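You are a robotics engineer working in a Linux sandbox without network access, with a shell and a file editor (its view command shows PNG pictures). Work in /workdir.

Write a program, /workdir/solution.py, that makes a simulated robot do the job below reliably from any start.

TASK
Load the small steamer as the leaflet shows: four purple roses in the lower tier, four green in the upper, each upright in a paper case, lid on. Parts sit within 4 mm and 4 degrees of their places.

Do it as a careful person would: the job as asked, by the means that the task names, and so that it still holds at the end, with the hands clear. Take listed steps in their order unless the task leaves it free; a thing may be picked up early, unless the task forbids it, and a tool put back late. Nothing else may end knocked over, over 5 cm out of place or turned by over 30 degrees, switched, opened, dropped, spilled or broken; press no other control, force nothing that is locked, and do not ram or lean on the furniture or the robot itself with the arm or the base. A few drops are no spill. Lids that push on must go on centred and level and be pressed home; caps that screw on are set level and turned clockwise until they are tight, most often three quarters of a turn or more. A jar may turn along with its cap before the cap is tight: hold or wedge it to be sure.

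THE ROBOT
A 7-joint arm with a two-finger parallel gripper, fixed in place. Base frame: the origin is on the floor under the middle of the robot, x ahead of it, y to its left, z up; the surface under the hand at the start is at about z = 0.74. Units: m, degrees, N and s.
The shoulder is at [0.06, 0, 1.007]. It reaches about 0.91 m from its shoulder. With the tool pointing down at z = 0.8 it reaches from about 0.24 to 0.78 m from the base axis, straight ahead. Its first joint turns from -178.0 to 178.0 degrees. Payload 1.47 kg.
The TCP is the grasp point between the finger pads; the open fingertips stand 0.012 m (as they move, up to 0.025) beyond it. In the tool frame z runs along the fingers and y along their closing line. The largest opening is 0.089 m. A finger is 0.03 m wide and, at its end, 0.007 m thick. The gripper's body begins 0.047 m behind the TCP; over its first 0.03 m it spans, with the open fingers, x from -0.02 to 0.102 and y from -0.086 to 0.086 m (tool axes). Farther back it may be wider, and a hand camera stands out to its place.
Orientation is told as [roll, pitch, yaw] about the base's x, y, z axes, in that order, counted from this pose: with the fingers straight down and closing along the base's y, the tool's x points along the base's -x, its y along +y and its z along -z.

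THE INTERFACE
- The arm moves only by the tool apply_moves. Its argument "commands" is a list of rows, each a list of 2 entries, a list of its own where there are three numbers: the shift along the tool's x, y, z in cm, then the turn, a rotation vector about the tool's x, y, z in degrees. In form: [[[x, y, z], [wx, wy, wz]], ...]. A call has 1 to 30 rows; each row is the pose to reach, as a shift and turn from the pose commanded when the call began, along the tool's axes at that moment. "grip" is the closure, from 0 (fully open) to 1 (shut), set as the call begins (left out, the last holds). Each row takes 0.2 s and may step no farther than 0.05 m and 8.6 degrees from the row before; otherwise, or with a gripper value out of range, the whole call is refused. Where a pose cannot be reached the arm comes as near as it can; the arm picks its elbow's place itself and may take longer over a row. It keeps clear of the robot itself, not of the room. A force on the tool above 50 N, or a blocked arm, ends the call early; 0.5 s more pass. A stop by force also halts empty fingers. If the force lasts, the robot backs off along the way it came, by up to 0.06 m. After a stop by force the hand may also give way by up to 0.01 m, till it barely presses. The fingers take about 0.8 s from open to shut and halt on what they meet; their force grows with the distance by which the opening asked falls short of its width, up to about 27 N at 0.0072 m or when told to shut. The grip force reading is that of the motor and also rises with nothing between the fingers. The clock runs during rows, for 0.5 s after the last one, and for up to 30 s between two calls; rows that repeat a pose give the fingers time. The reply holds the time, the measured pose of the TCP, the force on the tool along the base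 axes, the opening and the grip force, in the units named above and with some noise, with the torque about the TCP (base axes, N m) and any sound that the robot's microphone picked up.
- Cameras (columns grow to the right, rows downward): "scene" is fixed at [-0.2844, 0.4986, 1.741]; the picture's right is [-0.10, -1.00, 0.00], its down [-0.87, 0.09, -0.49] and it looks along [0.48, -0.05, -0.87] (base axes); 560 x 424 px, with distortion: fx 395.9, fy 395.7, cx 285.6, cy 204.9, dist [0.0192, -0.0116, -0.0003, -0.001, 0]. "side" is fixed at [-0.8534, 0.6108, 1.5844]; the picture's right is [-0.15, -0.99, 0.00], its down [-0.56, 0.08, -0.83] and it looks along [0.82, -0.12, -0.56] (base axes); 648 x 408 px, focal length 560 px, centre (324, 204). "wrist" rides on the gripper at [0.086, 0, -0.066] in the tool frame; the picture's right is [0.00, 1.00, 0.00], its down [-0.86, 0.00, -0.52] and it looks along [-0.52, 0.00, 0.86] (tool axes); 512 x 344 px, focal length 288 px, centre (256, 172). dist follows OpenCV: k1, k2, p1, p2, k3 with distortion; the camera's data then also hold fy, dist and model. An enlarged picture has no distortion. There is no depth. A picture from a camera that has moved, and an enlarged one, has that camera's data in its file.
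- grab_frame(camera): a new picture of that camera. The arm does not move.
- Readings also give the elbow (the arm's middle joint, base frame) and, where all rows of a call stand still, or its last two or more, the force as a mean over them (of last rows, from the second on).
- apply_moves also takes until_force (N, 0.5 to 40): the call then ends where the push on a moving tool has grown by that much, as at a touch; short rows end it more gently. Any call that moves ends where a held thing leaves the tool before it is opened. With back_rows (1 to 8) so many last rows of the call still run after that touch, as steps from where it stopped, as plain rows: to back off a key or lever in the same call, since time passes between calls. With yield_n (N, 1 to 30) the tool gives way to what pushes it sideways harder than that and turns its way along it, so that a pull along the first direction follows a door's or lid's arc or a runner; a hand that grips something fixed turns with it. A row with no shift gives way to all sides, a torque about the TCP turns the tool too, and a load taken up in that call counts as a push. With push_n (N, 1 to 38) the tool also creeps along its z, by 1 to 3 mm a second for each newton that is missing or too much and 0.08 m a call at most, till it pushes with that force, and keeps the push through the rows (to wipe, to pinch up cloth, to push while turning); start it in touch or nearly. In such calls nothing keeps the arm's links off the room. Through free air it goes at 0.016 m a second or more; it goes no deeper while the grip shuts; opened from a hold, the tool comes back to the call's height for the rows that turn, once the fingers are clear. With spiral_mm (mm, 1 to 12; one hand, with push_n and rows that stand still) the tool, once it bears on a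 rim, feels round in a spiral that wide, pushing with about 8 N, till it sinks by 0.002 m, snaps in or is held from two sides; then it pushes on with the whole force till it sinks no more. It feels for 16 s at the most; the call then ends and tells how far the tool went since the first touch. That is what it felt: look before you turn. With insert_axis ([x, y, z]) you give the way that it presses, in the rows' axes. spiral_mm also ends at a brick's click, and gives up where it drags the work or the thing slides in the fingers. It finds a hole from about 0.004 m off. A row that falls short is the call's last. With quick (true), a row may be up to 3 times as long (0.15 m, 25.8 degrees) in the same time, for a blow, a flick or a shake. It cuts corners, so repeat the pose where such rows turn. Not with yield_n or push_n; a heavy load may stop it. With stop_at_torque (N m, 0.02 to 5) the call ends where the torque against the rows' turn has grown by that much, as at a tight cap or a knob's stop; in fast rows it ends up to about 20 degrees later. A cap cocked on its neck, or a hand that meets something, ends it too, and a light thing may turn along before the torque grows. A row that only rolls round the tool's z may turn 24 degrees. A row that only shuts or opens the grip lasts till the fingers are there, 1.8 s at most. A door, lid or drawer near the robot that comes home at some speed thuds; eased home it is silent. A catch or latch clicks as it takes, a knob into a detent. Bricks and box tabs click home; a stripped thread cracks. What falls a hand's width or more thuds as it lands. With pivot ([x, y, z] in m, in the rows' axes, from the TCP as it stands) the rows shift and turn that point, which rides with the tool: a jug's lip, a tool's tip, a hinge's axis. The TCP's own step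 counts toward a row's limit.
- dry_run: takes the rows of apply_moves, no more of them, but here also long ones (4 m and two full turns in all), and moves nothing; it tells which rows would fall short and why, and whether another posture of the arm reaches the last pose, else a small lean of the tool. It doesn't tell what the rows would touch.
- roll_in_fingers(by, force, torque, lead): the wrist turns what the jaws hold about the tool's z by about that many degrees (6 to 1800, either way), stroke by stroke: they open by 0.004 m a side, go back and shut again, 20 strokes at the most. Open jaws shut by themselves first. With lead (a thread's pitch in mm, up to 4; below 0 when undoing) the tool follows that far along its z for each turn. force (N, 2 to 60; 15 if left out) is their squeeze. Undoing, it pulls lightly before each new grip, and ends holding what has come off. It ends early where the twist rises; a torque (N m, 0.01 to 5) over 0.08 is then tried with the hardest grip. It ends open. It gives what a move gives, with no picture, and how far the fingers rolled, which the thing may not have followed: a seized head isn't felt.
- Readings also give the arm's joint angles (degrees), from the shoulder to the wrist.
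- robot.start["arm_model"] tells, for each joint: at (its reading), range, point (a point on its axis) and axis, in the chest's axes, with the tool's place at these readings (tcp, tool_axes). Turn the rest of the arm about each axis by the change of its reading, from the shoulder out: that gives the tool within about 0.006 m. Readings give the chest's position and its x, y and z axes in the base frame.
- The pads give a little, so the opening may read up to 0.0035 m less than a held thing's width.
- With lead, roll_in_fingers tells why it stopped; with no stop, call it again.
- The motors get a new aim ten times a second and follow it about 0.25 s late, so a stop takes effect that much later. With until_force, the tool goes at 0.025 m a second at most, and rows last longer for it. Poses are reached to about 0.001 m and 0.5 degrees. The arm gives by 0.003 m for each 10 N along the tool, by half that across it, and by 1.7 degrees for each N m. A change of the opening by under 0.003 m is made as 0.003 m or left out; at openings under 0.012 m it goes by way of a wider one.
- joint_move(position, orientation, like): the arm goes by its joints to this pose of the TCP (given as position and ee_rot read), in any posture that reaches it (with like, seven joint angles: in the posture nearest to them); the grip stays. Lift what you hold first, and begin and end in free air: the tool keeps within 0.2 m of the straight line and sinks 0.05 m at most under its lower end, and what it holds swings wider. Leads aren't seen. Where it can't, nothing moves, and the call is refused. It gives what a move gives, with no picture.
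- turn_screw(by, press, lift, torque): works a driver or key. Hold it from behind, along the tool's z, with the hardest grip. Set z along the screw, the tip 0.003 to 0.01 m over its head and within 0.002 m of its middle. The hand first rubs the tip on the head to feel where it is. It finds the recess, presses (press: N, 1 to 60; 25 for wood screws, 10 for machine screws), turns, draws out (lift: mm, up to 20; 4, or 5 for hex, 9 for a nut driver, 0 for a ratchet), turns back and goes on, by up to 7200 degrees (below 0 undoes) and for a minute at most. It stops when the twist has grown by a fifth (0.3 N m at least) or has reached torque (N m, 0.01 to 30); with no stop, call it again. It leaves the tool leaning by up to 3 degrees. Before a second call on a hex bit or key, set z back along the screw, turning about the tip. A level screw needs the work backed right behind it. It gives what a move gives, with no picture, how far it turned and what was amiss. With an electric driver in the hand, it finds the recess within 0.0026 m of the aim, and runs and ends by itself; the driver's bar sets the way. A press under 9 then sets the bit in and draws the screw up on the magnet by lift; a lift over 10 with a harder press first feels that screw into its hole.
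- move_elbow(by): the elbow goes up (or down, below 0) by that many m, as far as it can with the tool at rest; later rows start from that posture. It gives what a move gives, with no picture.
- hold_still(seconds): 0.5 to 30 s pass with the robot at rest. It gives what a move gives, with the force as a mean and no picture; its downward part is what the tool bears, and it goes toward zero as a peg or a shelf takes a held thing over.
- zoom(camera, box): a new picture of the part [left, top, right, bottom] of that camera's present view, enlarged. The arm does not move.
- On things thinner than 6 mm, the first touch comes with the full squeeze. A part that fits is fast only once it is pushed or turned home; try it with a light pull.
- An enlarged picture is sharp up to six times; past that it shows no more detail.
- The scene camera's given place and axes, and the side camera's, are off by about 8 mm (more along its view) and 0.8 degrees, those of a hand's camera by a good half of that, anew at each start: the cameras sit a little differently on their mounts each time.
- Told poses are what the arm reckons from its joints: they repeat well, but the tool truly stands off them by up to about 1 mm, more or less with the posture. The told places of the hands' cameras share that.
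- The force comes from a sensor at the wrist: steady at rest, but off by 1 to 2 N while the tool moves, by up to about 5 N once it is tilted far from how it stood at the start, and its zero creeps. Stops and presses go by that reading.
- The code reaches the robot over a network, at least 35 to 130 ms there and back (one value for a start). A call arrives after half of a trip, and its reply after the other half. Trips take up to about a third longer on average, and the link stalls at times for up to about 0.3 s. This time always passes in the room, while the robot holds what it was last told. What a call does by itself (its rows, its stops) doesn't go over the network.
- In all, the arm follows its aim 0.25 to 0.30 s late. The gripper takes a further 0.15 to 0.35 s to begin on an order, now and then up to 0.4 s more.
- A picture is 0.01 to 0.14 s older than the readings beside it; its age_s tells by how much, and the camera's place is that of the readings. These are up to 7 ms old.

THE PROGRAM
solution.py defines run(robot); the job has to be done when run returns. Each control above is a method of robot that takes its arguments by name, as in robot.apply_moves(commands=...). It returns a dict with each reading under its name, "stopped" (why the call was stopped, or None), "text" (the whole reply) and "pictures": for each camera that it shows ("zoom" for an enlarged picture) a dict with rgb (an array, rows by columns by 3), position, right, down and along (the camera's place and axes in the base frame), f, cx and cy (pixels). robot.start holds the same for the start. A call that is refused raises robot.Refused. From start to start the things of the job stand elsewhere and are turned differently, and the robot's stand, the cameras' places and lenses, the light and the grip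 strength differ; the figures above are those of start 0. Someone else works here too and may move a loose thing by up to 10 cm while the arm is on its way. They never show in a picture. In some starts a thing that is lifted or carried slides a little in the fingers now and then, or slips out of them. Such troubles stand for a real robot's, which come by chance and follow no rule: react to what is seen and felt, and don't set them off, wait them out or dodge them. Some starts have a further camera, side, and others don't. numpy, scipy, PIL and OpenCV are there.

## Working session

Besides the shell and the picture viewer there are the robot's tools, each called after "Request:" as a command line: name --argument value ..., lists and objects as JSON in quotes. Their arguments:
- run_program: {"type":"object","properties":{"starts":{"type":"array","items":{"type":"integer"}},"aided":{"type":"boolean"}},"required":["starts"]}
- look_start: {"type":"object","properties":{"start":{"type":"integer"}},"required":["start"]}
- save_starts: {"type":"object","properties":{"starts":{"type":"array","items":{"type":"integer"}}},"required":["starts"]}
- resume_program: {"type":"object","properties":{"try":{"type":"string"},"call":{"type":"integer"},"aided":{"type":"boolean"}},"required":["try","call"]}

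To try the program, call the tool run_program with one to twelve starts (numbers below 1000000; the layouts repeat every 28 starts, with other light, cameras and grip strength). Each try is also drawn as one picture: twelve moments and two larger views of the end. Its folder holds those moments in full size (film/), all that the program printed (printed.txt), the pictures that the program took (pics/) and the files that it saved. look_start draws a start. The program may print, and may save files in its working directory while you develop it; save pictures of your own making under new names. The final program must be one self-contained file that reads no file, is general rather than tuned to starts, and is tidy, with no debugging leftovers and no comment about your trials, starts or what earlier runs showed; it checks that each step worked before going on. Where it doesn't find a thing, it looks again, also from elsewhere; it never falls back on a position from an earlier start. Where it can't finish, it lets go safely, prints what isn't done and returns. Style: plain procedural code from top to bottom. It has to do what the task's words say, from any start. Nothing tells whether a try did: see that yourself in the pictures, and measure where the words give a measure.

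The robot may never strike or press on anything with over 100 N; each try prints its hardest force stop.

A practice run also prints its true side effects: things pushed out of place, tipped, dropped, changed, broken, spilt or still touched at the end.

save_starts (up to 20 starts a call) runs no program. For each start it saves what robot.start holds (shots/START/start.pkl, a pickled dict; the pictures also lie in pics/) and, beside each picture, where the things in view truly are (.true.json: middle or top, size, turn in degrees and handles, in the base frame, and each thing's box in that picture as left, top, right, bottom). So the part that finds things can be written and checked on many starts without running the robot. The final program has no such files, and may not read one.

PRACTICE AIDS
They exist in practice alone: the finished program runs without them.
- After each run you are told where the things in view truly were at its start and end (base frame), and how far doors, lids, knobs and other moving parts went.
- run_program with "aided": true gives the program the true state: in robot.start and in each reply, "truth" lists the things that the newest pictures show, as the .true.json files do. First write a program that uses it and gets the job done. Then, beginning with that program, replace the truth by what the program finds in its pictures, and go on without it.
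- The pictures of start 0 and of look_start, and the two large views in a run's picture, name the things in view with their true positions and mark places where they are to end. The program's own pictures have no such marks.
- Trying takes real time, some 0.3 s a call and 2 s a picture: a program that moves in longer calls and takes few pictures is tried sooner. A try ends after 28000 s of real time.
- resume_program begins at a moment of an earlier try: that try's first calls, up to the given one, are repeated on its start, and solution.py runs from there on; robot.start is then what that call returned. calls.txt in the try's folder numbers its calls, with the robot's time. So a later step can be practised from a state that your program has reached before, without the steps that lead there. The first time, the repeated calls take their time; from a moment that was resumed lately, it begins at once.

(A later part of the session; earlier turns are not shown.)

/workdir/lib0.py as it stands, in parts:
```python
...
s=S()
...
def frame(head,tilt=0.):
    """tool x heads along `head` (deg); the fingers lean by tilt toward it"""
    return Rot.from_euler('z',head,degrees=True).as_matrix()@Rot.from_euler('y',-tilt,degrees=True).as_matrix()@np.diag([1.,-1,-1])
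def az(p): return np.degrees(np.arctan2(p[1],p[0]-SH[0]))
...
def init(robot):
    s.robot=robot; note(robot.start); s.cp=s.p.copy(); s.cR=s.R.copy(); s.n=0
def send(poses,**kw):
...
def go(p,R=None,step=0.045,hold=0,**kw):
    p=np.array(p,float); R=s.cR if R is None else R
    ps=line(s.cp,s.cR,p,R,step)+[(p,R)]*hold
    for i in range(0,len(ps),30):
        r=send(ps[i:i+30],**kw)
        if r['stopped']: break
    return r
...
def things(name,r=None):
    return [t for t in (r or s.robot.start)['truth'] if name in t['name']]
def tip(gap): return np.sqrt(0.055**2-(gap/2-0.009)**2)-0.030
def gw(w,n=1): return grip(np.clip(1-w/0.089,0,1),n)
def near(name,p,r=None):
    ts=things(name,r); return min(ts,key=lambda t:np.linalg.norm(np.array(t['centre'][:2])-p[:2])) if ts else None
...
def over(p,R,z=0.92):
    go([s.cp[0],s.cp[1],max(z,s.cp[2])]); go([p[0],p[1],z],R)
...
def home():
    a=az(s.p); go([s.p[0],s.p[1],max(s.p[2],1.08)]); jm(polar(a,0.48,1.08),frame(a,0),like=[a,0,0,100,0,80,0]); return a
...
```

```bash
cd /workdir; for f in runs/017_start*/log.txt; do echo $f; sort -k2,4 $f; done
```

```text
runs/017_start13/log.txt
0 0 0.008 0.0365 37.6/2.4 37.2/2.6 37.2/2.7 37.2/3.0 37.2/2.0 37.2/2.1 37.2/2.6 37.2/2.0 37.2/2.6 37.2/2.9 37.2/2.8 37.2/2.3 37.2/2.8 37.2/2.1 37.2/2.7 37.2/2.6 dz0 tilt 0
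3 0 0.008 0.0365 37.2/2.5 37.2/2.5 37.2/2.2 37.2/2.1 37.2/2.2 37.2/2.4 37.2/1.9 37.2/2.7 37.2/2.2 37.2/2.2 37.2/2.6 37.2/1.8 37.2/2.5 37.2/2.4 37.2/2.7 37.2/2.0 dz0 tilt 0
4 0 0.008 0.0365 37.6/2.7 37.6/2.3 37.6/2.1 37.6/2.1 37.6/2.0 37.6/2.5 37.6/2.1 37.6/2.2 37.6/2.2 37.6/2.4 37.6/2.3 37.6/2.3 37.6/2.6 37.6/1.7 37.6/2.3 37.6/2.6 dz-0 tilt 0
0 0 0.008 0.039 39.6/1.2 39.6/0.7 39.6/0.9 39.6/0.4 39.6/1.0 39.6/0.4 39.6/1.1 39.6/1.0 39.6/1.6 39.6/0.8 39.6/1.1 39.6/1.2 39.6/1.6 39.6/1.4 39.6/1.0 39.6/1.5 dz1 tilt 0
1 0 0.008 0.039 39.1/1.3 39.1/1.2 39.1/0.8 39.1/1.3 39.1/1.4 39.1/1.1 39.1/1.1 39.1/0.9 39.1/0.7 39.1/0.9 39.1/1.0 39.1/1.3 39.1/0.9 39.1/0.4 39.1/1.0 39.1/1.1 dz0 tilt 0
2 0 0.008 0.039 39.6/2.0 39.6/1.3 39.6/1.1 39.6/1.0 39.6/0.8 39.6/0.7 39.6/0.8 39.6/1.6 39.6/1.2 39.6/1.0 39.6/1.2 39.6/1.8 39.6/0.6 39.6/1.8 39.6/1.2 39.6/1.2 dz-0 tilt 0
1 0 0.015 0.0365 37.6/2.5 37.2/1.8 37.2/1.5 37.2/2.0 37.2/1.6 37.2/1.4 37.2/1.8 37.2/1.8 37.2/1.2 37.2/1.4 37.2/1.2 37.2/1.8 37.2/1.7 37.2/1.9 37.2/2.0 37.2/2.1 dz0 tilt 0
2 0 0.015 0.0365 37.6/2.9 37.2/2.3 37.2/2.7 37.2/2.4 37.2/1.8 37.2/3.3 37.2/2.2 37.2/2.4 37.2/2.5 37.2/2.7 37.2/2.6 37.2/1.8 37.2/2.6 37.2/2.6 37.2/2.8 37.2/2.7 dz-0 tilt 0
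3 0 0.015 0.0365 37.6/2.9 37.6/2.6 37.6/2.3 37.6/2.1 37.6/2.2 37.2/1.8 37.6/1.9 37.6/2.2 37.6/2.0 37.6/2.4 37.6/2.2 37.6/2.3 37.6/2.0 37.6/2.1 37.6/2.3 37.6/1.6 dz0 tilt 0
0 12 0.008 0.0365 37.6/2.7 37.6/2.1 37.6/2.3 37.6/2.5 37.6/2.4 37.6/2.6 37.6/2.6 37.6/2.3 37.6/2.0 37.6/1.9 37.6/2.7 37.6/2.1 37.6/2.8 37.6/2.8 37.6/2.4 37.6/2.1 dz0 tilt 0
1 12 0.008 0.0365 37.2/3.2 37.2/1.2 37.2/2.0 37.2/2.0 37.2/1.6 37.2/1.9 37.2/1.7 37.2/1.9 37.2/2.2 37.2/1.6 37.2/2.0 37.2/1.9 37.2/1.7 37.2/1.7 37.2/1.9 37.2/2.1 dz-0 tilt 0
4 12 0.008 0.0365 37.6/3.2 37.2/2.1 37.2/2.2 37.2/2.2 37.2/2.7 37.2/2.1 37.2/2.6 37.2/2.3 37.2/2.8 37.2/2.1 37.2/2.4 37.2/3.0 37.2/2.2 37.2/2.6 37.2/2.1 37.2/2.0 dz-1 tilt 0
runs/017_start23/log.txt
0 0 0.008 0.0365 37.1/1.8 37.1/2.0 37.1/2.3 37.1/1.5 37.1/2.1 37.1/1.8 37.1/2.1 37.1/2.7 37.1/2.3 37.1/2.5 37.1/2.2 37.1/2.4 37.1/1.9 37.1/2.4 37.1/1.8 37.1/2.5 dz0 tilt 0
0 0 0.008 0.0365 37.1/2.4 37.1/2.2 37.1/1.6 37.1/1.8 37.1/1.4 37.1/1.4 37.1/1.5 37.1/1.5 37.1/1.3 37.1/2.0 37.1/1.7 37.1/1.5 37.1/1.5 37.1/1.4 37.1/1.8 37.1/1.7 dz-0 tilt 0
0 0 0.008 0.0365 45.4/0.0 38.5/6.0S 37.1/2.9 37.1/2.5 37.1/2.4 37.1/2.2 37.1/2.5 37.1/2.2 37.1/2.5 37.1/2.5 37.1/3.0 37.1/2.6 37.1/2.4 37.1/2.6 37.1/3.0 37.1/2.3 dz4 tilt 0
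0 0 0.008 0.039 39.2/0.7 39.2/0.9 39.2/0.6 39.2/0.8 39.2/0.6 39.2/0.6 39.2/1.2 39.2/0.8 39.2/0.2 dz1 tilt 0
0 0 0.008 0.039 39.2/1.0 39.2/1.0 39.2/1.1 39.2/1.5 39.2/0.8 39.2/0.6 39.2/1.6 39.2/1.0 39.2/0.9 39.2/0.7 39.2/0.8 39.2/1.5 39.2/1.3 39.2/1.0 39.2/1.1 39.2/0.5 dz-1 tilt 0
0 0 0.008 0.039 39.2/1.5 38.9/1.3 38.9/0.6 38.9/1.3 38.9/1.1 38.9/1.0 38.9/0.7 38.9/0.6 38.9/1.0 38.9/1.3 38.9/1.1 38.9/0.7 38.9/1.2 38.9/1.0 38.9/1.6 38.9/1.2 dz-0 tilt 0
1 0 0.015 0.0365 36.7/1.2 36.7/1.6 36.7/1.9 36.7/1.8 36.7/2.3 36.7/1.6 36.7/1.5 36.7/1.8 36.7/1.8 36.7/1.9 36.7/1.9 36.7/1.7 36.7/1.1 36.7/2.0 36.7/1.6 36.7/2.4 dz1 tilt 0
1 0 0.015 0.0365 36.7/1.8 36.7/1.9 36.7/2.0 36.7/1.5 36.7/1.7 36.7/1.3 36.7/1.0 36.7/2.1 36.7/1.9 36.7/1.8 36.7/2.1 36.7/1.4 36.7/1.5 36.7/1.6 36.7/2.3 36.7/1.9 dz-1 tilt 0
1 0 0.015 0.0365 37.1/3.0 38.5/3.8S 37.1/2.6 37.1/2.5 37.1/2.8 37.1/2.6 37.1/2.0 37.1/2.6 37.1/2.4 37.1/2.5 37.1/2.7 37.1/3.1 37.1/2.1 37.1/2.8 37.1/2.2 37.1/2.6 dz0 tilt 0
1 12 0.008 0.0365 37.1/2.4 36.7/1.8 36.7/2.0 36.7/1.9 36.7/1.8 36.7/1.8 36.7/1.4 36.7/1.7 36.7/1.7 36.7/1.7 36.7/2.1 36.7/1.8 36.7/1.8 36.7/1.7 36.7/1.4 36.7/1.8 dz-0 tilt 0
1 12 0.008 0.0365 38.2/2.7 40.3/0.1S 36.7/1.0S 36.4/0.8 36.7/1.4 36.7/1.2 36.7/1.6 36.7/1.6 36.7/1.4 36.7/1.2 36.7/1.4S 36.7/1.7 36.7/1.2 36.7/0.6 36.7/0.8 36.7/1.8 dz8 tilt 1
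1 12 0.008 0.0365 45.7/1.5 37.4/2.4 37.4/2.3 37.4/2.2 37.4/2.1 37.4/2.3 37.4/1.8 37.4/2.3 37.4/2.0 37.4/2.1 37.4/2.6 37.4/2.1 37.4/2.2 37.4/2.4 37.4/2.5 37.4/1.5 dz-0 tilt 0
runs/017_start3/log.txt
0 0 0.008 0.0365 35.3/5.1 35.3/5.0 35.3/5.2 35.3/4.7 35.3/4.9 35.3/4.8 35.3/4.6 35.3/5.0 35.3/4.9 35.3/4.8 35.3/4.7 35.3/5.8 35.3/4.5 35.3/6.0 35.3/4.3 35.3/4.6 dz-1 tilt 0
0 0 0.008 0.0365 37.2/2.5 37.2/2.3 37.2/3.1 37.2/2.2 37.2/3.0 37.2/2.4 37.2/2.4 38.4/5.6 35.9/0.0S dz21 tilt 0
0 0 0.008 0.0365 37.2/2.7 37.2/2.7 37.2/1.8 37.2/2.7 37.2/2.3 37.2/2.5 37.2/2.6 37.2/2.3 37.2/1.9 37.2/2.6 37.2/2.3 37.2/3.0 37.2/2.7 37.2/2.9 37.2/2.7 37.2/2.7 dz-1 tilt 0
2 0 0.008 0.039 38.9/1.8 38.4/1.6 38.4/1.0 38.4/1.4 38.4/1.1 38.4/1.2 38.4/1.1 38.4/1.1 38.4/1.0 38.4/1.5 38.4/1.0 38.4/1.0 38.4/1.6 38.4/1.0 38.4/0.8 38.4/1.1 dz4 tilt 0
2 0 0.008 0.039 39.3/1.1 38.9/1.0 38.9/0.7 38.9/0.9 38.9/0.3 dz-1 tilt 0
2 0 0.008 0.039 39.3/1.3 39.3/0.7 39.3/1.2 39.3/0.6 39.3/1.2 39.3/0.9 39.3/1.0 39.3/1.1 39.3/1.2 39.3/1.3 39.3/0.8 39.3/0.7 39.3/0.7 39.3/1.3 39.3/0.9 39.3/0.7 dz0 tilt 0
3 0 0.015 0.0365 37.2/0.4 37.2/0.9 37.2/1.3 37.2/1.1 37.2/0.7 37.2/1.0 37.2/0.7 37.2/0.8 37.2/0.7 37.2/0.7 37.2/0.9 37.2/0.8 37.2/0.5 37.2/1.4 37.2/0.6 37.2/1.0 dz-1 tilt 0
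3 0 0.015 0.0365 37.2/2.4 37.2/3.1 37.2/2.1 37.2/2.2 37.2/2.6 37.2/2.9 37.2/2.6 37.2/2.5 37.2/2.4 37.2/2.6 37.2/2.1 37.2/2.3 37.2/1.7 37.2/2.6 37.2/2.7 37.2/2.2 dz1 tilt 0
3 0 0.015 0.0365 37.2/3.2 37.2/2.1 37.2/2.1 37.2/2.5 37.2/2.1 37.2/2.4 37.2/2.0 37.2/2.3 37.2/2.3 37.2/2.0 37.2/2.3 37.2/2.4 37.2/2.3 37.2/2.6 37.2/2.0 37.2/1.9 dz1 tilt 0
1 12 0.008 0.0365 36.3/1.8 36.3/1.5 35.9/0.2S dz24 tilt 0
1 12 0.008 0.0365 36.7/0.5 36.7/1.0 36.7/0.4 36.7/0.6 36.7/0.6 36.7/0.6 36.7/0.5 36.7/0.7 36.7/1.1 36.7/0.1 dz1 tilt 0
1 12 0.008 0.0365 37.2/1.3 37.2/0.8 37.2/1.2 37.2/1.4 37.2/1.2 37.2/0.6 37.2/0.8 37.2/1.4 37.2/0.8 37.2/0.9 37.2/1.3 37.2/0.9 37.2/1.8 37.2/0.6 37.2/1.0 37.2/0.5 dz-1 tilt 0
```

```bash
cd /workdir; cat > exp.py <<'E'
def run(robot):
    init(robot); home()
    ros=[t for t in things('rose') if 0.35<np.hypot(t['centre'][0]-0.06,t['centre'][1])<0.7]
    for t,ups in zip(ros,((0.033,0.030,0.027),(0.024,0.021,0.019))):
      P=np.array(t['centre'][:2]); R=frame(az(P)); over(P,R,0.86)
      for up in ups:
        gw(0.054); P=np.array(near('rose',np.r_[P,0],robot.grab_frame(camera='wrist'))['centre'][:2]); go([*P,0.74+up+tip(0.028)],hold=1); log=[]
        for w in np.arange(0.041,0.012,-0.0032):
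            gw(w); rs=[robot.hold_still(seconds=0.5) for _ in range(2)]; f=np.mean([r['grip_force'] for r in rs]); log.append(f"{rs[-1]['finger_gap']*1000:.1f}/{f:.1f}")
            if f>1.3: break
        print(up,round(s.p[2]-tip(s.gap)-0.74,4),*log)
      gw(0.054); go(s.cp+[0,0,0.06])
E
cat lib0.py exp.py > solution.py
```

```text
(no output)
```

Request:
run_program --starts '[23]' --aided true

```text
start 23: the program ran to its end; ended at 125 s after 109 calls; force stops 0; side effects: none; picture: runs/018_start23/film.png
truly, at the start (base frame, m): small steamer pan middle [0.66, 0.065, 0.77], turned -93.0 degrees; small steamer tier middle [0.631, 0.324, 0.776], turned 92.0 degrees; paper case middle [0.476, 0.236, 0.748], turned -85.0 degrees; purple dough rose middle [0.4, -0.124, 0.758], turned -9.0 degrees; paper case middle [0.35, 0.304, 0.748], turned -106.0 degrees; purple dough rose middle [0.361, -0.222, 0.758], turned -95.0 degrees; paper case middle [0.674, 0.498, 0.748], turned 130.0 degrees; purple dough rose middle [0.601, -0.49, 0.758], turned -11.0 degrees; paper case middle [0.447, 0.362, 0.748], turned -161.0 degrees; purple dough rose middle [0.489, -0.172, 0.758], turned -1.0 degrees; small steamer tier middle [0.633, -0.189, 0.776], turned -87.0 degrees; paper case middle [0.357, 0.216, 0.748], turned -147.0 degrees; green dough rose middle [0.494, -0.308, 0.758], turned -65.0 degrees; paper case middle [0.429, 0.476, 0.748], turned -18.0 degrees; green dough rose middle [0.633, -0.407, 0.758], turned 35.0 degrees; paper case middle [0.329, 0.413, 0.748], turned -147.0 degrees
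truly, at the end (base frame, m): small steamer pan middle [0.66, 0.065, 0.77], turned -93.0 degrees; small steamer tier middle [0.631, 0.324, 0.776], turned 92.0 degrees; paper case middle [0.476, 0.236, 0.748], turned -85.0 degrees; purple dough rose middle [0.4, -0.124, 0.758], turned -7.0 degrees; paper case middle [0.35, 0.304, 0.748], turned -106.0 degrees; purple dough rose middle [0.361, -0.222, 0.758], turned -94.0 degrees; paper case middle [0.674, 0.498, 0.748], turned 130.0 degrees; purple dough rose middle [0.601, -0.49, 0.758], turned -11.0 degrees; paper case middle [0.447, 0.362, 0.748], turned -161.0 degrees; purple dough rose middle [0.489, -0.172, 0.758], turned -1.0 degrees; small steamer tier middle [0.633, -0.189, 0.776], turned -87.0 degrees; paper case middle [0.357, 0.216, 0.748], turned -147.0 degrees; green dough rose middle [0.494, -0.308, 0.758], turned -65.0 degrees; paper case middle [0.429, 0.476, 0.748], turned -18.0 degrees; green dough rose middle [0.633, -0.407, 0.758], turned 35.0 degrees; paper case middle [0.329, 0.413, 0.748], turned -147.0 degrees
0.033 0.0331 40.7/0.0 38.2/0.1 34.9/0.1 31.0/0.1 28.1/0.1 24.8/0.1 21.2/0.4 18.0/0.4 15.1/0.1 11.9/0.2
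0.03 0.0298 41.0/0.1 37.1/0.1 34.6/0.0 31.7/0.7 28.8/3.0
0.027 0.0271 40.7/0.1 37.4/0.1 34.9/0.4 32.0/1.9
0.024 0.0242 40.3/0.1 38.2/0.1 34.9/2.0
0.021 0.0211 40.3/0.0 38.5/1.3 35.6/3.5
0.019 0.0199 41.8/0.1 38.5/1.8
```

```bash
cd /workdir; cat > exp.py <<'E'
VAR=dict(A=dict(),B=dict(rise=1),C=dict(roll=4),D=dict(tilt=20),E=dict(up=0.023,w=0.034),F=dict(off=0.009),G=dict(up=0.018))
def run(robot):
    init(robot); home()
    out=open('log.txt','w')
    ros=[t for t in things('rose') if 0.42<np.hypot(t['centre'][0]-0.06,t['centre'][1])<0.7]
    ros.sort(key=lambda t:-np.hypot(t['centre'][0]-0.06,t['centre'][1]))
    Ps=[np.array(t['centre'][:2]) for t in ros[:2]]
    for rep in range(2):
      P=Ps[rep%len(Ps)]; over(P,frame(az(P)),0.86); gw(0.054)
      for name,v in VAR.items():
        tilt,up,w=v.get('tilt',0),v.get('up',0.010),v.get('w',0.038); log=[]
        for k in range(7):
            R=frame(az(P)+7*k-21,tilt)@Rot.from_euler('x',v.get('roll',0),degrees=True).as_matrix()
            T=lambda P:np.array([*P,0.74+up+0.015*np.sin(np.radians(tilt))])-R[:,2]*tip(0.038)+frame(az(P))[:,0]*v.get('off',0)
            t=near('rose',np.r_[P,0],robot.grab_frame(camera='wrist')); d=np.linalg.norm(P-t['centre'][:2]); P=np.array(t['centre'][:2])
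            if t['tilt']>20: log.append('tipped'); break
            if d>0.005: over(T(P),R,0.83)
            go(T(P),R); z0=s.p[2]; g=[]; st=0
            if v.get('rise'): r=send([(s.cp+[0,0,0.001*j],R) for j in range(1,8)],grip=1-w/0.089)
            else: r=gw(w)
            g.append(s.gap); st+=bool(r['stopped']); f=[r['grip_force']]
            for dd in ([0,0,0.012],[0.0,0.01,0]):
                r=go(s.cp+dd); g.append(s.gap); f.append(r['grip_force']); st+=bool(r['stopped'])
            t=near('rose',s.p,robot.grab_frame(camera='wrist')); slip=(s.p[2]-z0)-(t['centre'][2]-0.758); held=t['centre'][2]>0.7595
            g=np.array(g)*1000
            log.append(f"[{np.median(f):.1f} m{d*1000:.0f} {'K' if (abs(g-w*1000-0.5)>1.3).any() else ''}{'S'*st}{'' if held else 'L'} {slip*1000:.0f}]")
            P=np.array(t['centre'][:2])
            if held: go([s.p[0],s.p[1]-0.01,s.p[2]-(t['centre'][2]-0.761)]); P=P-[0,0.01]
            gw(0.056)
        print(name,*log,file=out,flush=True)
      go(s.cp+[0,0,0.06])
    out.close()
E
cat lib0.py exp.py > solution.py
```

```text
(no output)
```

Request:
run_program --starts '[13,23,3]' --aided true

```text
start 13: the program ran to its end; ended at 615 s after 773 calls; force stops 0; side effects: none; picture: runs/019_start13/film.png
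truly, at the start (base frame, m): small steamer pan middle [0.475, 0.418, 0.77], turned -57.0 degrees; small steamer tier middle [0.265, 0.592, 0.776], turned -50.0 degrees; paper case middle [-0.036, 0.527, 0.748], turned -84.0 degrees; purple dough rose middle [0.515, 0.08, 0.758], turned -18.0 degrees; paper case middle [0.229, 0.393, 0.748], turned 41.0 degrees; purple dough rose middle [0.479, 0.169, 0.758], turned -25.0 degrees; paper case middle [0.183, 0.808, 0.748], turned -2.0 degrees; purple dough rose middle [0.658, -0.15, 0.758], turned 12.0 degrees; paper case middle [0.112, 0.529, 0.748], turned 17.0 degrees; purple dough rose middle [0.581, 0.037, 0.758], turned -16.0 degrees; small steamer tier middle [0.646, 0.215, 0.776], turned -45.0 degrees; paper case middle [0.158, 0.313, 0.748], turned 70.0 degrees; green dough rose middle [0.534, -0.053, 0.758], turned 31.0 degrees; paper case middle [0.135, 0.406, 0.748], turned -41.0 degrees; green dough rose middle [0.759, 0.07, 0.758], turned 92.0 degrees; paper case middle [0.034, 0.47, 0.748], turned -122.0 degrees
truly, at the end (base frame, m): small steamer pan middle [0.475, 0.418, 0.77], turned -57.0 degrees; small steamer tier middle [0.265, 0.592, 0.776], turned -50.0 degrees; paper case middle [-0.036, 0.527, 0.748], turned -84.0 degrees; purple dough rose middle [0.515, 0.08, 0.758], turned -18.0 degrees; paper case middle [0.229, 0.393, 0.748], turned 41.0 degrees; purple dough rose middle [0.479, 0.169, 0.758], turned -25.0 degrees; paper case middle [0.183, 0.808, 0.748], turned -2.0 degrees; purple dough rose middle [0.664, -0.113, 0.758], turned 11.0 degrees; paper case middle [0.112, 0.529, 0.748], turned 17.0 degrees; purple dough rose middle [0.579, 0.114, 0.758], turned -15.0 degrees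; small steamer tier middle [0.668, 0.226, 0.776], turned -42.0 degrees; paper case middle [0.158, 0.313, 0.748], turned 70.0 degrees; green dough rose middle [0.534, -0.053, 0.758], turned 31.0 degrees; paper case middle [0.135, 0.406, 0.748], turned -41.0 degrees; green dough rose middle [0.759, 0.07, 0.758], turned 92.0 degrees; paper case middle [0.034, 0.47, 0.748], turned -122.0 degrees

start 23: the program ran to its end; ended at 673 s after 777 calls; force stops 0; side effects: none; picture: runs/019_start23/film.png
truly, at the start (base frame, m): small steamer pan middle [0.66, 0.065, 0.77], turned -93.0 degrees; small steamer tier middle [0.631, 0.324, 0.776], turned 92.0 degrees; paper case middle [0.476, 0.236, 0.748], turned -85.0 degrees; purple dough rose middle [0.4, -0.124, 0.758], turned -9.0 degrees; paper case middle [0.35, 0.304, 0.748], turned -106.0 degrees; purple dough rose middle [0.361, -0.222, 0.758], turned -95.0 degrees; paper case middle [0.674, 0.498, 0.748], turned 130.0 degrees; purple dough rose middle [0.601, -0.49, 0.758], turned -11.0 degrees; paper case middle [0.447, 0.362, 0.748], turned -161.0 degrees; purple dough rose middle [0.489, -0.172, 0.758], turned -1.0 degrees; small steamer tier middle [0.633, -0.189, 0.776], turned -87.0 degrees; paper case middle [0.357, 0.216, 0.748], turned -147.0 degrees; green dough rose middle [0.494, -0.308, 0.758], turned -65.0 degrees; paper case middle [0.429, 0.476, 0.748], turned -18.0 degrees; green dough rose middle [0.633, -0.407, 0.758], turned 35.0 degrees; paper case middle [0.329, 0.413, 0.748], turned -147.0 degrees
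truly, at the end (base frame, m): small steamer pan middle [0.66, 0.065, 0.77], turned -93.0 degrees; small steamer tier middle [0.631, 0.324, 0.776], turned 92.0 degrees; paper case middle [0.476, 0.236, 0.748], turned -85.0 degrees; purple dough rose middle [0.4, -0.124, 0.758], turned -9.0 degrees; paper case middle [0.35, 0.304, 0.748], turned -106.0 degrees; purple dough rose middle [0.361, -0.222, 0.758], turned -95.0 degrees; paper case middle [0.674, 0.498, 0.748], turned 130.0 degrees; purple dough rose middle [0.601, -0.49, 0.758], turned -11.0 degrees; paper case middle [0.447, 0.362, 0.748], turned -161.0 degrees; purple dough rose middle [0.498, -0.127, 0.758], turned -8.0 degrees; small steamer tier middle [0.633, -0.189, 0.776], turned -87.0 degrees; paper case middle [0.357, 0.216, 0.748], turned -147.0 degrees; green dough rose middle [0.498, -0.236, 0.758], turned -65.0 degrees; paper case middle [0.429, 0.476, 0.748], turned -18.0 degrees; green dough rose middle [0.633, -0.407, 0.758], turned 35.0 degrees; paper case middle [0.329, 0.413, 0.748], turned -147.0 degrees

start 3: the program ran to its end; ended at 623 s after 777 calls; force stops 0; side effects: none; picture: runs/019_start3/film.png
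truly, at the start (base frame, m): small steamer pan middle [0.733, 0.076, 0.77], turned -95.0 degrees; small steamer tier middle [0.728, 0.337, 0.776], turned -97.0 degrees; paper case middle [0.575, 0.231, 0.748], turned -22.0 degrees; purple dough rose middle [0.43, -0.108, 0.758], turned -103.0 degrees; paper case middle [0.453, 0.577, 0.748], turned 17.0 degrees; purple dough rose middle [0.565, -0.115, 0.758], turned -10.0 degrees; paper case middle [0.62, 0.647, 0.748], turned 85.0 degrees; purple dough rose middle [0.49, -0.453, 0.758], turned -96.0 degrees; paper case middle [0.579, 0.366, 0.748], turned 111.0 degrees; purple dough rose middle [0.443, -0.233, 0.758], turned 64.0 degrees; small steamer tier middle [0.715, -0.24, 0.776], turned -89.0 degrees; paper case middle [0.485, 0.209, 0.748], turned 85.0 degrees; green dough rose middle [0.546, -0.231, 0.758], turned -73.0 degrees; paper case middle [0.449, 0.302, 0.748], turned 57.0 degrees; green dough rose middle [0.515, -0.314, 0.758], turned 47.0 degrees; paper case middle [0.453, 0.395, 0.748], turned -70.0 degrees
truly, at the end (base frame, m): small steamer pan middle [0.733, 0.076, 0.77], turned -95.0 degrees; small steamer tier middle [0.728, 0.337, 0.776], turned -97.0 degrees; paper case middle [0.575, 0.231, 0.748], turned -22.0 degrees; purple dough rose middle [0.43, -0.108, 0.758], turned -103.0 degrees; paper case middle [0.453, 0.577, 0.748], turned 17.0 degrees; purple dough rose middle [0.565, -0.115, 0.758], turned -10.0 degrees; paper case middle [0.62, 0.647, 0.748], turned 85.0 degrees; purple dough rose middle [0.493, -0.422, 0.758], turned -102.0 degrees; paper case middle [0.579, 0.366, 0.748], turned 111.0 degrees; purple dough rose middle [0.443, -0.233, 0.758], turned 64.0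 degrees; small steamer tier middle [0.715, -0.24, 0.776], turned -89.0 degrees; paper case middle [0.485, 0.209, 0.748], turned 85.0 degrees; green dough rose middle [0.55, -0.225, 0.758], turned -73.0 degrees; paper case middle [0.449, 0.302, 0.748], turned 57.0 degrees; green dough rose middle [0.514, -0.273, 0.758], turned 29.0 degrees; paper case middle [0.453, 0.395, 0.748], turned -70.0 degrees
```

```bash
cd /workdir; cat runs/019_start*/log.txt | sort -s -k1,1
```

```text
A [1.4 m0  0] [1.0 m0  1] [1.7 m0  -0] [1.6 m1 S 5] [1.4 m0  0] [0.5 m0 SL 13] [1.3 m1  0]
A [1.1 m0 S 0] [1.6 m1  0] [0.0 m1 SL 13] [1.0 m0  1] [1.4 m1 KS 1] [1.4 m1 SL 13] [1.0 m0 S 0]
A [1.3 m0  0] [1.8 m1 KSL 12] [1.6 m0  0] [1.9 m0 S 0] [2.0 m1  0] [0.4 m0 SL 12] [1.7 m0  -0]
A [0.3 m0 KSL 12] [0.7 m0  0] [1.3 m1 KS 1] [0.6 m0 S 0] [0.7 m0  0] [1.4 m0  0] [1.8 m2  -0]
A [1.8 m0  0] [1.7 m1  0] [1.6 m0 K -0] [0.7 m1 S 0] [0.5 m0 S -1] [0.7 m1  1] [1.1 m1  -1]
A [1.4 m0  1] [1.5 m1  1] [1.3 m1  -0] [2.8 m1 K 0] [1.5 m0  -0] [1.9 m0  1] [0.8 m1 S -1]
B [1.7 m1  1] [1.6 m1 S 3] [1.5 m0 S 3] [1.8 m0  2] [1.4 m1  1] [1.3 m1  2] [1.2 m1  2]
B [1.4 m1  2] [0.3 m0 KSSL 19] [1.1 m0  2] [1.5 m0 KS 8] [0.1 m0 KSL 19] [0.9 m0  2] [0.1 m1 KSL 19]
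B [1.0 m0 S 8] [1.2 m2  2] [1.0 m1 S 5] [1.1 m1  1] [0.9 m0  2] [0.9 m0 SS 8] [2.0 m0  1]
B [0.0 m0 KSL 19] [0.7 m0  2] [0.8 m0  1] [1.1 m0 KS 7] [0.6 m0  2] [0.9 m1 S 6] [1.1 m1  1]
B [0.7 m0 S 7] [0.9 m0 S 6] [0.8 m0 S 8] [1.0 m1 K 1] [0.8 m0  3] [0.7 m1 S 8] [1.5 m0 K 2]
B [1.5 m1  3] [1.0 m1  2] [1.0 m1  1] [0.8 m0 KS 8] [0.8 m1 S 7] [1.0 m0  1] [1.5 m0 K 3]
C [2.0 m1  1] [2.3 m1 KSL 13] [1.0 m1  -0] [1.5 m0  0] [1.0 m1  1] [0.7 m0  -0] [1.4 m1  0]
C [1.1 m0  0] [1.4 m1  0] [1.0 m1  2] [1.3 m0 S 0] [2.0 m0 KSL 12] [1.3 m0  1] [0.3 m0 SL 12]
C [1.2 m0  0] [1.4 m1  0] [1.4 m0 KS -1] [0.1 m0 KSL 12] [1.4 m0 S -0] [0.6 m0 SL 13] [1.5 m1  1]
C [1.6 m1 K -0] [1.3 m1  0] [1.4 m1 S 1] [0.7 m1 KSL 12] [1.0 m0 S -0] [0.3 m1 KSL 13] [1.7 m0  0]
C [0.8 m1  0] [0.8 m0 S 4] [0.0 m1 SL 12] [0.8 m0  0] [1.4 m1 K -1] [0.1 m1 SL 12] [1.4 m0  1]
C [0.7 m1 S 2] [1.3 m1  1] [1.3 m1  1] [1.2 m0  -1] [0.1 m0 L 12] [1.5 m0 K 0] [1.5 m1 K 0]
D [0.7 m1  1] [1.3 m0 S -0] [0.7 m1  0] [0.1 m1 KSL 11] [1.0 m0  0] [1.6 m0 K 0] [1.3 m0  0]
D [0.7 m0  0] [1.0 m1  0] [0.8 m1  1] [0.0 m1 KSSL 12] [1.5 m0  -0] [0.1 m1 SL 11] [1.1 m0  -0]
D [0.2 m1 S -1] [0.1 m1 KSL 12] [1.2 m0 S -1] [1.3 m0  -0] [0.8 m0  0] [1.2 m1 KS -1] [1.5 m1  0]
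D [0.7 m0  0] [0.9 m1 KS 0] [0.0 m1 KL 11] [0.7 m0  -0] [1.0 m1  -0] [0.5 m0 KS 1] [0.6 m2 S -1]
D [0.2 m1  -1] [0.4 m1  0] [0.9 m1  1] [1.1 m2  0] [0.1 m0 KSL 12] [0.9 m0  -1] [0.8 m1 S -1]
D [1.2 m1 K 0] [0.8 m1  1] [0.7 m0  -0] [1.4 m1 K -0] [0.7 m1  -0] [0.4 m1 S 0] [1.3 m1 K 0]
E [2.5 m0  -0] [0.2 m1 KSL 10] [1.8 m3  -0] [0.1 m1 SL 12] [0.0 m0 SL 12] [2.2 m0  -0] [2.2 m1  -0]
E [2.4 m1  -1] [2.2 m0  -0] [0.1 m1 SL 13] [1.8 m0  0] [2.3 m1  -1] [2.4 m0  -0] [0.3 m1 SL 12]
E [1.7 m1  1] [1.8 m0  -1] [2.4 m0  -1] [2.5 m1  -0] [0.2 m1 KSSL 12] [2.6 m0  -0] [2.2 m0  -1]
E [1.6 m1  -0] [1.2 m0 KS -0] [0.1 m0 KSL 10] [1.6 m0  -1] [1.1 m0  -1] [1.8 m0  -1] [0.1 m1 SL 12]
E [0.0 m0 SL 12] [0.1 m0 SL 11] [0.0 m0 SL 12] [0.1 m0 SSL 12] [0.0 m0 SL 12] [0.4 m0 SL 12] [0.6 m0 SL 11]
E [0.1 m1 SL 13] [0.2 m0 SL 12] [1.9 m0  -0] [0.0 m0 SL 13] [0.1 m0 SL 11] [0.0 m0 SL 12] [1.2 m0  6]
F [0.9 m0  0] [1.0 m1  -0] [0.3 m1 KSL 12] [0.1 m0 SL 12] [1.1 m0  1] [1.5 m1  1] [1.2 m2 S 0]
F [1.1 m0  0] [0.9 m2  -0] [0.9 m1  1] [1.0 m0  -0] [0.9 m1 S 0] [0.8 m2 S 0] [1.1 m1 S 1]
F [1.0 m0  0] [1.2 m0  0] [0.6 m0 SL 13] [1.2 m0  -0] [0.7 m1  -0] [0.9 m0 KS 2] [1.2 m0  0]
F [0.4 m0  0] [0.9 m0  0] [0.9 m1  0] [1.3 m0  -1] [0.5 m1  0] [0.8 m1  0] [0.9 m1  0]
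F [0.9 m0  -0] [0.4 m1  -0] [0.7 m0  -1] [0.7 m1  1] [0.9 m0  -0] [0.2 m0 KSL 12] [1.2 m0 K -0]
F [0.5 m12  -1] [0.0 m1 KSL 11] [0.1 m0 L 11] [0.6 m0 S -0] [0.7 m1  -1] [1.1 m2  0] [1.0 m0  0]
G [0.7 m1  -0] [0.9 m2  0] [0.9 m0  0] [1.0 m1 S 0] [0.9 m1  0] [0.0 m0 KSL 12] [0.8 m0  0]
G [0.1 m1 SL 12] [1.0 m0  -0] [1.2 m1  0] [1.3 m0  0] [1.6 m0  -0] [0.8 m2  0] [1.2 m1 S 0]
G [0.2 m1 KS 0] [1.1 m3  1] [1.3 m1 KSL 11] [1.1 m0  0] [0.1 m1 KSSL 12] [1.1 m0 KSL 11] [1.2 m0  0]
G [0.6 m0  -1] [0.5 m1  1] [1.1 m1  -1] [0.3 m1 S 1] [0.8 m2  -0] [0.5 m0  -0] [0.9 m0  1]
G [0.1 m0 KSL 12] [0.7 m0  1] [0.2 m0 S 0] [0.8 m0 S 0] [0.6 m0  1] [0.8 m1  1] [0.2 m1 S -0]
G [0.4 m0  -0] [0.6 m0  4] [0.7 m7  0] [0.0 m1 SL 10] [0.7 m0  1] [0.9 m0 S 0] [1.2 m1 K 0]
```

```bash
cd /workdir; cat > exp.py <<'E'
VAR=dict(A=dict(),W=dict(wait=5),H=dict(same=1),T=dict(w=0.0372),U=dict(w=0.0372,wait=5))
def run(robot):
    init(robot); home()
    out=open('log.txt','w')
    ros=[t for t in things('rose') if 0.42<np.hypot(t['centre'][0]-0.06,t['centre'][1])<0.7]
    ros.sort(key=lambda t:-np.hypot(t['centre'][0]-0.06,t['centre'][1]))
    P=np.array(ros[0]['centre'][:2]); over(P,frame(az(P)),0.86); gw(0.054); a=az(P)
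    for name,v in VAR.items():
        up,w=0.009,v.get('w',0.038); log=[]
        def mark(r): return ('S' if r['stopped'] else 'k' if abs(r['finger_gap']-w-0.0005)>0.0013 else '.')
        for k in range(12):
            R=frame(a+(0 if v.get('same') else 5*k-27))
            T=lambda P:np.array([*P,0.74+up+tip(0.038)])
            t=near('rose',np.r_[P,0],robot.grab_frame(camera='wrist')); d=np.linalg.norm(P-t['centre'][:2]); P=np.array(t['centre'][:2])
            if d>0.005: over(T(P),R,0.83)
            go(T(P),R); m=mark(gw(w))
            for j in range(v.get('wait',0)): m+=mark(robot.hold_still(seconds=0.5))
            m+='|'
            for dd in ([0,0,0.008],[0,0,0.004],[0,0.003,0],[0,-0.006,0],[0,0.006,0],[0,-0.003,0]): m+=mark(go(s.cp+dd))
            t=near('rose',s.p,robot.grab_frame(camera='wrist')); held=t['centre'][2]>0.7595
            log.append(m+('' if held else 'L')); P=np.array(t['centre'][:2])
            if held: go([s.p[0],s.p[1],s.p[2]-(t['centre'][2]-0.761)])
            gw(0.056)
        print(name,*log,file=out,flush=True)
    out.close()
E
cat lib0.py exp.py > solution.py
```

```text
(no output)
```

Request:
run_program --starts '[41,23,3]' --aided true

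```text
start 41: the program ran to its end; ended at 708 s after 832 calls; force stops 0; side effects: none; picture: runs/020_start41/film.png
truly, at the start (base frame, m): small steamer pan middle [0.475, 0.418, 0.77], turned -57.0 degrees; small steamer tier middle [0.265, 0.592, 0.776], turned -50.0 degrees; paper case middle [-0.036, 0.527, 0.748], turned -84.0 degrees; purple dough rose middle [0.515, 0.08, 0.758], turned -18.0 degrees; paper case middle [0.229, 0.393, 0.748], turned 41.0 degrees; purple dough rose middle [0.479, 0.169, 0.758], turned -25.0 degrees; paper case middle [0.183, 0.808, 0.748], turned -2.0 degrees; purple dough rose middle [0.658, -0.15, 0.758], turned 12.0 degrees; paper case middle [0.112, 0.529, 0.748], turned 17.0 degrees; purple dough rose middle [0.581, 0.037, 0.758], turned -16.0 degrees; small steamer tier middle [0.646, 0.215, 0.776], turned -45.0 degrees; paper case middle [0.158, 0.313, 0.748], turned 70.0 degrees; green dough rose middle [0.534, -0.053, 0.758], turned 31.0 degrees; paper case middle [0.135, 0.406, 0.748], turned -41.0 degrees; green dough rose middle [0.759, 0.07, 0.758], turned 92.0 degrees; paper case middle [0.034, 0.47, 0.748], turned -122.0 degrees
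truly, at the end (base frame, m): small steamer pan middle [0.475, 0.418, 0.77], turned -57.0 degrees; small steamer tier middle [0.265, 0.592, 0.776], turned -50.0 degrees; paper case middle [-0.036, 0.527, 0.748], turned -84.0 degrees; purple dough rose middle [0.515, 0.08, 0.758], turned -18.0 degrees; paper case middle [0.229, 0.393, 0.748], turned 41.0 degrees; purple dough rose middle [0.479, 0.169, 0.758], turned -25.0 degrees; paper case middle [0.183, 0.808, 0.748], turned -2.0 degrees; purple dough rose middle [0.664, -0.152, 0.758], turned 3.0 degrees; paper case middle [0.112, 0.529, 0.748], turned 17.0 degrees; purple dough rose middle [0.581, 0.037, 0.758], turned -16.0 degrees; small steamer tier middle [0.646, 0.215, 0.776], turned -45.0 degrees; paper case middle [0.158, 0.313, 0.748], turned 70.0 degrees; green dough rose middle [0.534, -0.053, 0.758], turned 31.0 degrees; paper case middle [0.135, 0.406, 0.748], turned -41.0 degrees; green dough rose middle [0.759, 0.07, 0.758], turned 92.0 degrees; paper case middle [0.034, 0.47, 0.748], turned -122.0 degrees

start 23: the program ran to its end; ended at 747 s after 844 calls; force stops 0; side effects: none; picture: runs/020_start23/film.png
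truly, at the start (base frame, m): small steamer pan middle [0.66, 0.065, 0.77], turned -93.0 degrees; small steamer tier middle [0.631, 0.324, 0.776], turned 92.0 degrees; paper case middle [0.476, 0.236, 0.748], turned -85.0 degrees; purple dough rose middle [0.4, -0.124, 0.758], turned -9.0 degrees; paper case middle [0.35, 0.304, 0.748], turned -106.0 degrees; purple dough rose middle [0.361, -0.222, 0.758], turned -95.0 degrees; paper case middle [0.674, 0.498, 0.748], turned 130.0 degrees; purple dough rose middle [0.601, -0.49, 0.758], turned -11.0 degrees; paper case middle [0.447, 0.362, 0.748], turned -161.0 degrees; purple dough rose middle [0.489, -0.172, 0.758], turned -1.0 degrees; small steamer tier middle [0.633, -0.189, 0.776], turned -87.0 degrees; paper case middle [0.357, 0.216, 0.748], turned -147.0 degrees; green dough rose middle [0.494, -0.308, 0.758], turned -65.0 degrees; paper case middle [0.429, 0.476, 0.748], turned -18.0 degrees; green dough rose middle [0.633, -0.407, 0.758], turned 35.0 degrees; paper case middle [0.329, 0.413, 0.748], turned -147.0 degrees
truly, at the end (base frame, m): small steamer pan middle [0.66, 0.065, 0.77], turned -93.0 degrees; small steamer tier middle [0.631, 0.324, 0.776], turned 92.0 degrees; paper case middle [0.476, 0.236, 0.748], turned -85.0 degrees; purple dough rose middle [0.4, -0.124, 0.758], turned -9.0 degrees; paper case middle [0.35, 0.304, 0.748], turned -106.0 degrees; purple dough rose middle [0.361, -0.222, 0.758], turned -95.0 degrees; paper case middle [0.674, 0.498, 0.748], turned 130.0 degrees; purple dough rose middle [0.601, -0.49, 0.758], turned -11.0 degrees; paper case middle [0.447, 0.362, 0.748], turned -161.0 degrees; purple dough rose middle [0.489, -0.172, 0.758], turned -1.0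 degrees; small steamer tier middle [0.633, -0.189, 0.776], turned -87.0 degrees; paper case middle [0.357, 0.216, 0.748], turned -147.0 degrees; green dough rose middle [0.495, -0.309, 0.758], turned -46.0 degrees; paper case middle [0.429, 0.476, 0.748], turned -18.0 degrees; green dough rose middle [0.633, -0.407, 0.758], turned 35.0 degrees; paper case middle [0.329, 0.413, 0.748], turned -147.0 degrees

start 3: the program ran to its end; ended at 701 s after 845 calls; force stops 0; side effects: none; picture: runs/020_start3/film.png
truly, at the start (base frame, m): small steamer pan middle [0.733, 0.076, 0.77], turned -95.0 degrees; small steamer tier middle [0.728, 0.337, 0.776], turned -97.0 degrees; paper case middle [0.575, 0.231, 0.748], turned -22.0 degrees; purple dough rose middle [0.43, -0.108, 0.758], turned -103.0 degrees; paper case middle [0.453, 0.577, 0.748], turned 17.0 degrees; purple dough rose middle [0.565, -0.115, 0.758], turned -10.0 degrees; paper case middle [0.62, 0.647, 0.748], turned 85.0 degrees; purple dough rose middle [0.49, -0.453, 0.758], turned -96.0 degrees; paper case middle [0.579, 0.366, 0.748], turned 111.0 degrees; purple dough rose middle [0.443, -0.233, 0.758], turned 64.0 degrees; small steamer tier middle [0.715, -0.24, 0.776], turned -89.0 degrees; paper case middle [0.485, 0.209, 0.748], turned 85.0 degrees; green dough rose middle [0.546, -0.231, 0.758], turned -73.0 degrees; paper case middle [0.449, 0.302, 0.748], turned 57.0 degrees; green dough rose middle [0.515, -0.314, 0.758], turned 47.0 degrees; paper case middle [0.453, 0.395, 0.748], turned -70.0 degrees
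truly, at the end (base frame, m): small steamer pan middle [0.733, 0.076, 0.77], turned -95.0 degrees; small steamer tier middle [0.728, 0.337, 0.776], turned -97.0 degrees; paper case middle [0.575, 0.231, 0.748], turned -22.0 degrees; purple dough rose middle [0.43, -0.108, 0.758], turned -103.0 degrees; paper case middle [0.453, 0.577, 0.748], turned 17.0 degrees; purple dough rose middle [0.565, -0.115, 0.758], turned -10.0 degrees; paper case middle [0.62, 0.647, 0.748], turned 85.0 degrees; purple dough rose middle [0.484, -0.456, 0.758], turned -80.0 degrees; paper case middle [0.579, 0.366, 0.748], turned 111.0 degrees; purple dough rose middle [0.443, -0.233, 0.758], turned 64.0 degrees; small steamer tier middle [0.715, -0.24, 0.776], turned -89.0 degrees; paper case middle [0.485, 0.209, 0.748], turned 85.0 degrees; green dough rose middle [0.546, -0.231, 0.758], turned -73.0 degrees; paper case middle [0.449, 0.302, 0.748], turned 57.0 degrees; green dough rose middle [0.515, -0.314, 0.758], turned 47.0 degrees; paper case middle [0.453, 0.395, 0.748], turned -70.0 degrees
```

```bash
cd /workdir; cat runs/020_start*/log.txt | sort -s -k1,1
```

```text
A .|...... .|...... .|...... .|...... .|...... .|...... .|...... .|...... S|S..... .|...... .|...... .|......
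A .|...... .|...... S|...... .|kkkkkk S|...... k|kkkkkk k|S..... .|...... .|...... .|...... S|...... .|......
A .|...... .|...... .|...... .|...... .|S..... .|...... .|S.....L .|...... k|S..... k|S..... .|...... .|......
H S|...... S|...... k|S..... .|...... .|...... k|S..... .|...... .|...... k|S..... .|...... .|...... S|......
H .|...... .|...... .|...... .|...... .|...... .|...... .|...... .|...... .|...... .|...... .|...... .|......
H .|...... .|......L .|......L .|......L .|......L .|......L .|......L .|......L .|......L .|......L .|......L .|......L
T S|...... .|...... S|...... .|...... .|...... .|...... .|...... S|...... .|...... S|...... .|...... .|kS....
T .|...... .|...... .|...... .|...... .|...... .|...... .|...... .|kkkkkk S|...... S|...... .|...... .|......
T .|...... S|...... .|...... .|...... S|...... .|...... .|...... .|...... .|...... .|...... .|...... S|......
U ......|...... ......|...... ......|...... ......|...... ......|...... ......|...... S.....|...... S.....|...... ......|S..... ......|...... k.....|...... ......|S.....
U ......|...... ......|...... ......|...... ......|...... ......|...... ......|...... ......|...... kkkkkk|kkkkkk ......|...... ......|...... ......|...... ......|......
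U ......|...... ......|...... kkkkkk|kkkkkk ......|...... ......|...... ......|...... ......|...... ......|...... ......|...... k.....|S..... S.....|...... ......|......
W ......|...... ......|S..... ......|...... ......|...... ......|...... ......|...... S.....|...... ......|...... S.....|...... ......|...... k.k...|S..... ......|..S...L
W S.....|...... ......|...... kkkkkk|kkkkkk ......|...... S.....|...... ......|...... ......|...... k.....|S..... .kkkkk|kkkkkk .k.kkk|kkkkkk kkkkkk|kkkkkk k.....|S.....
W ......|...... ......|...... ......|...... ......|...... ......|...... ......|...... ......|......L ......|...... ......|...... ......|...... ......|...... S.....|......
```

```bash
cd /workdir; sed -n '372,400p' runs/020_start3/calls.txt | cut -c1-200; ls runs/020_start3/pics | sed -n '100,130p' | tr '\n' ' '; ls runs/020_start3/pics | wc -l
```

```text
372 315.7 s apply_moves
373 316.6 s apply_moves
374 317.4 s apply_moves
375 317.4 s grab_frame
376 318.2 s apply_moves
377 319.4 s apply_moves
378 319.7 s grab_frame
379 320.5 s apply_moves
380 321.7 s apply_moves
381 322.5 s apply_moves
382 323.3 s apply_moves
383 324.1 s apply_moves
384 325.1 s apply_moves
385 325.9 s apply_moves
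386 326.7 s apply_moves
387 326.7 s grab_frame
388 327.6 s apply_moves
389 328.9 s apply_moves
390 329.0 s grab_frame
391 329.8 s apply_moves
392 331.0 s apply_moves
393 331.8 s apply_moves
394 332.6 s apply_moves
395 333.4 s apply_moves
396 334.2 s apply_moves
397 335.1 s apply_moves
398 335.9 s apply_moves
399 335.9 s grab_frame
400 336.7 s apply_moves
374_wrist.png 389_wrist.json 389_wrist.png 392_wrist.json 392_wrist.png 401_wrist.json 401_wrist.png 405_wrist.json 405_wrist.png 414_wrist.json 414_wrist.png 417_wrist.json 417_wrist.png 427_wrist.json 427_wrist.png 430_wrist.json 430_wrist.png 439_wrist.json 439_wrist.png 442_wrist.json 442_wrist.png 452_wrist.json 452_wrist.png 455_wrist.json 455_wrist.png 464_wrist.json 464_wrist.png 467_wrist.json 467_wrist.png 477_wrist.json 477_wrist.png 246
```

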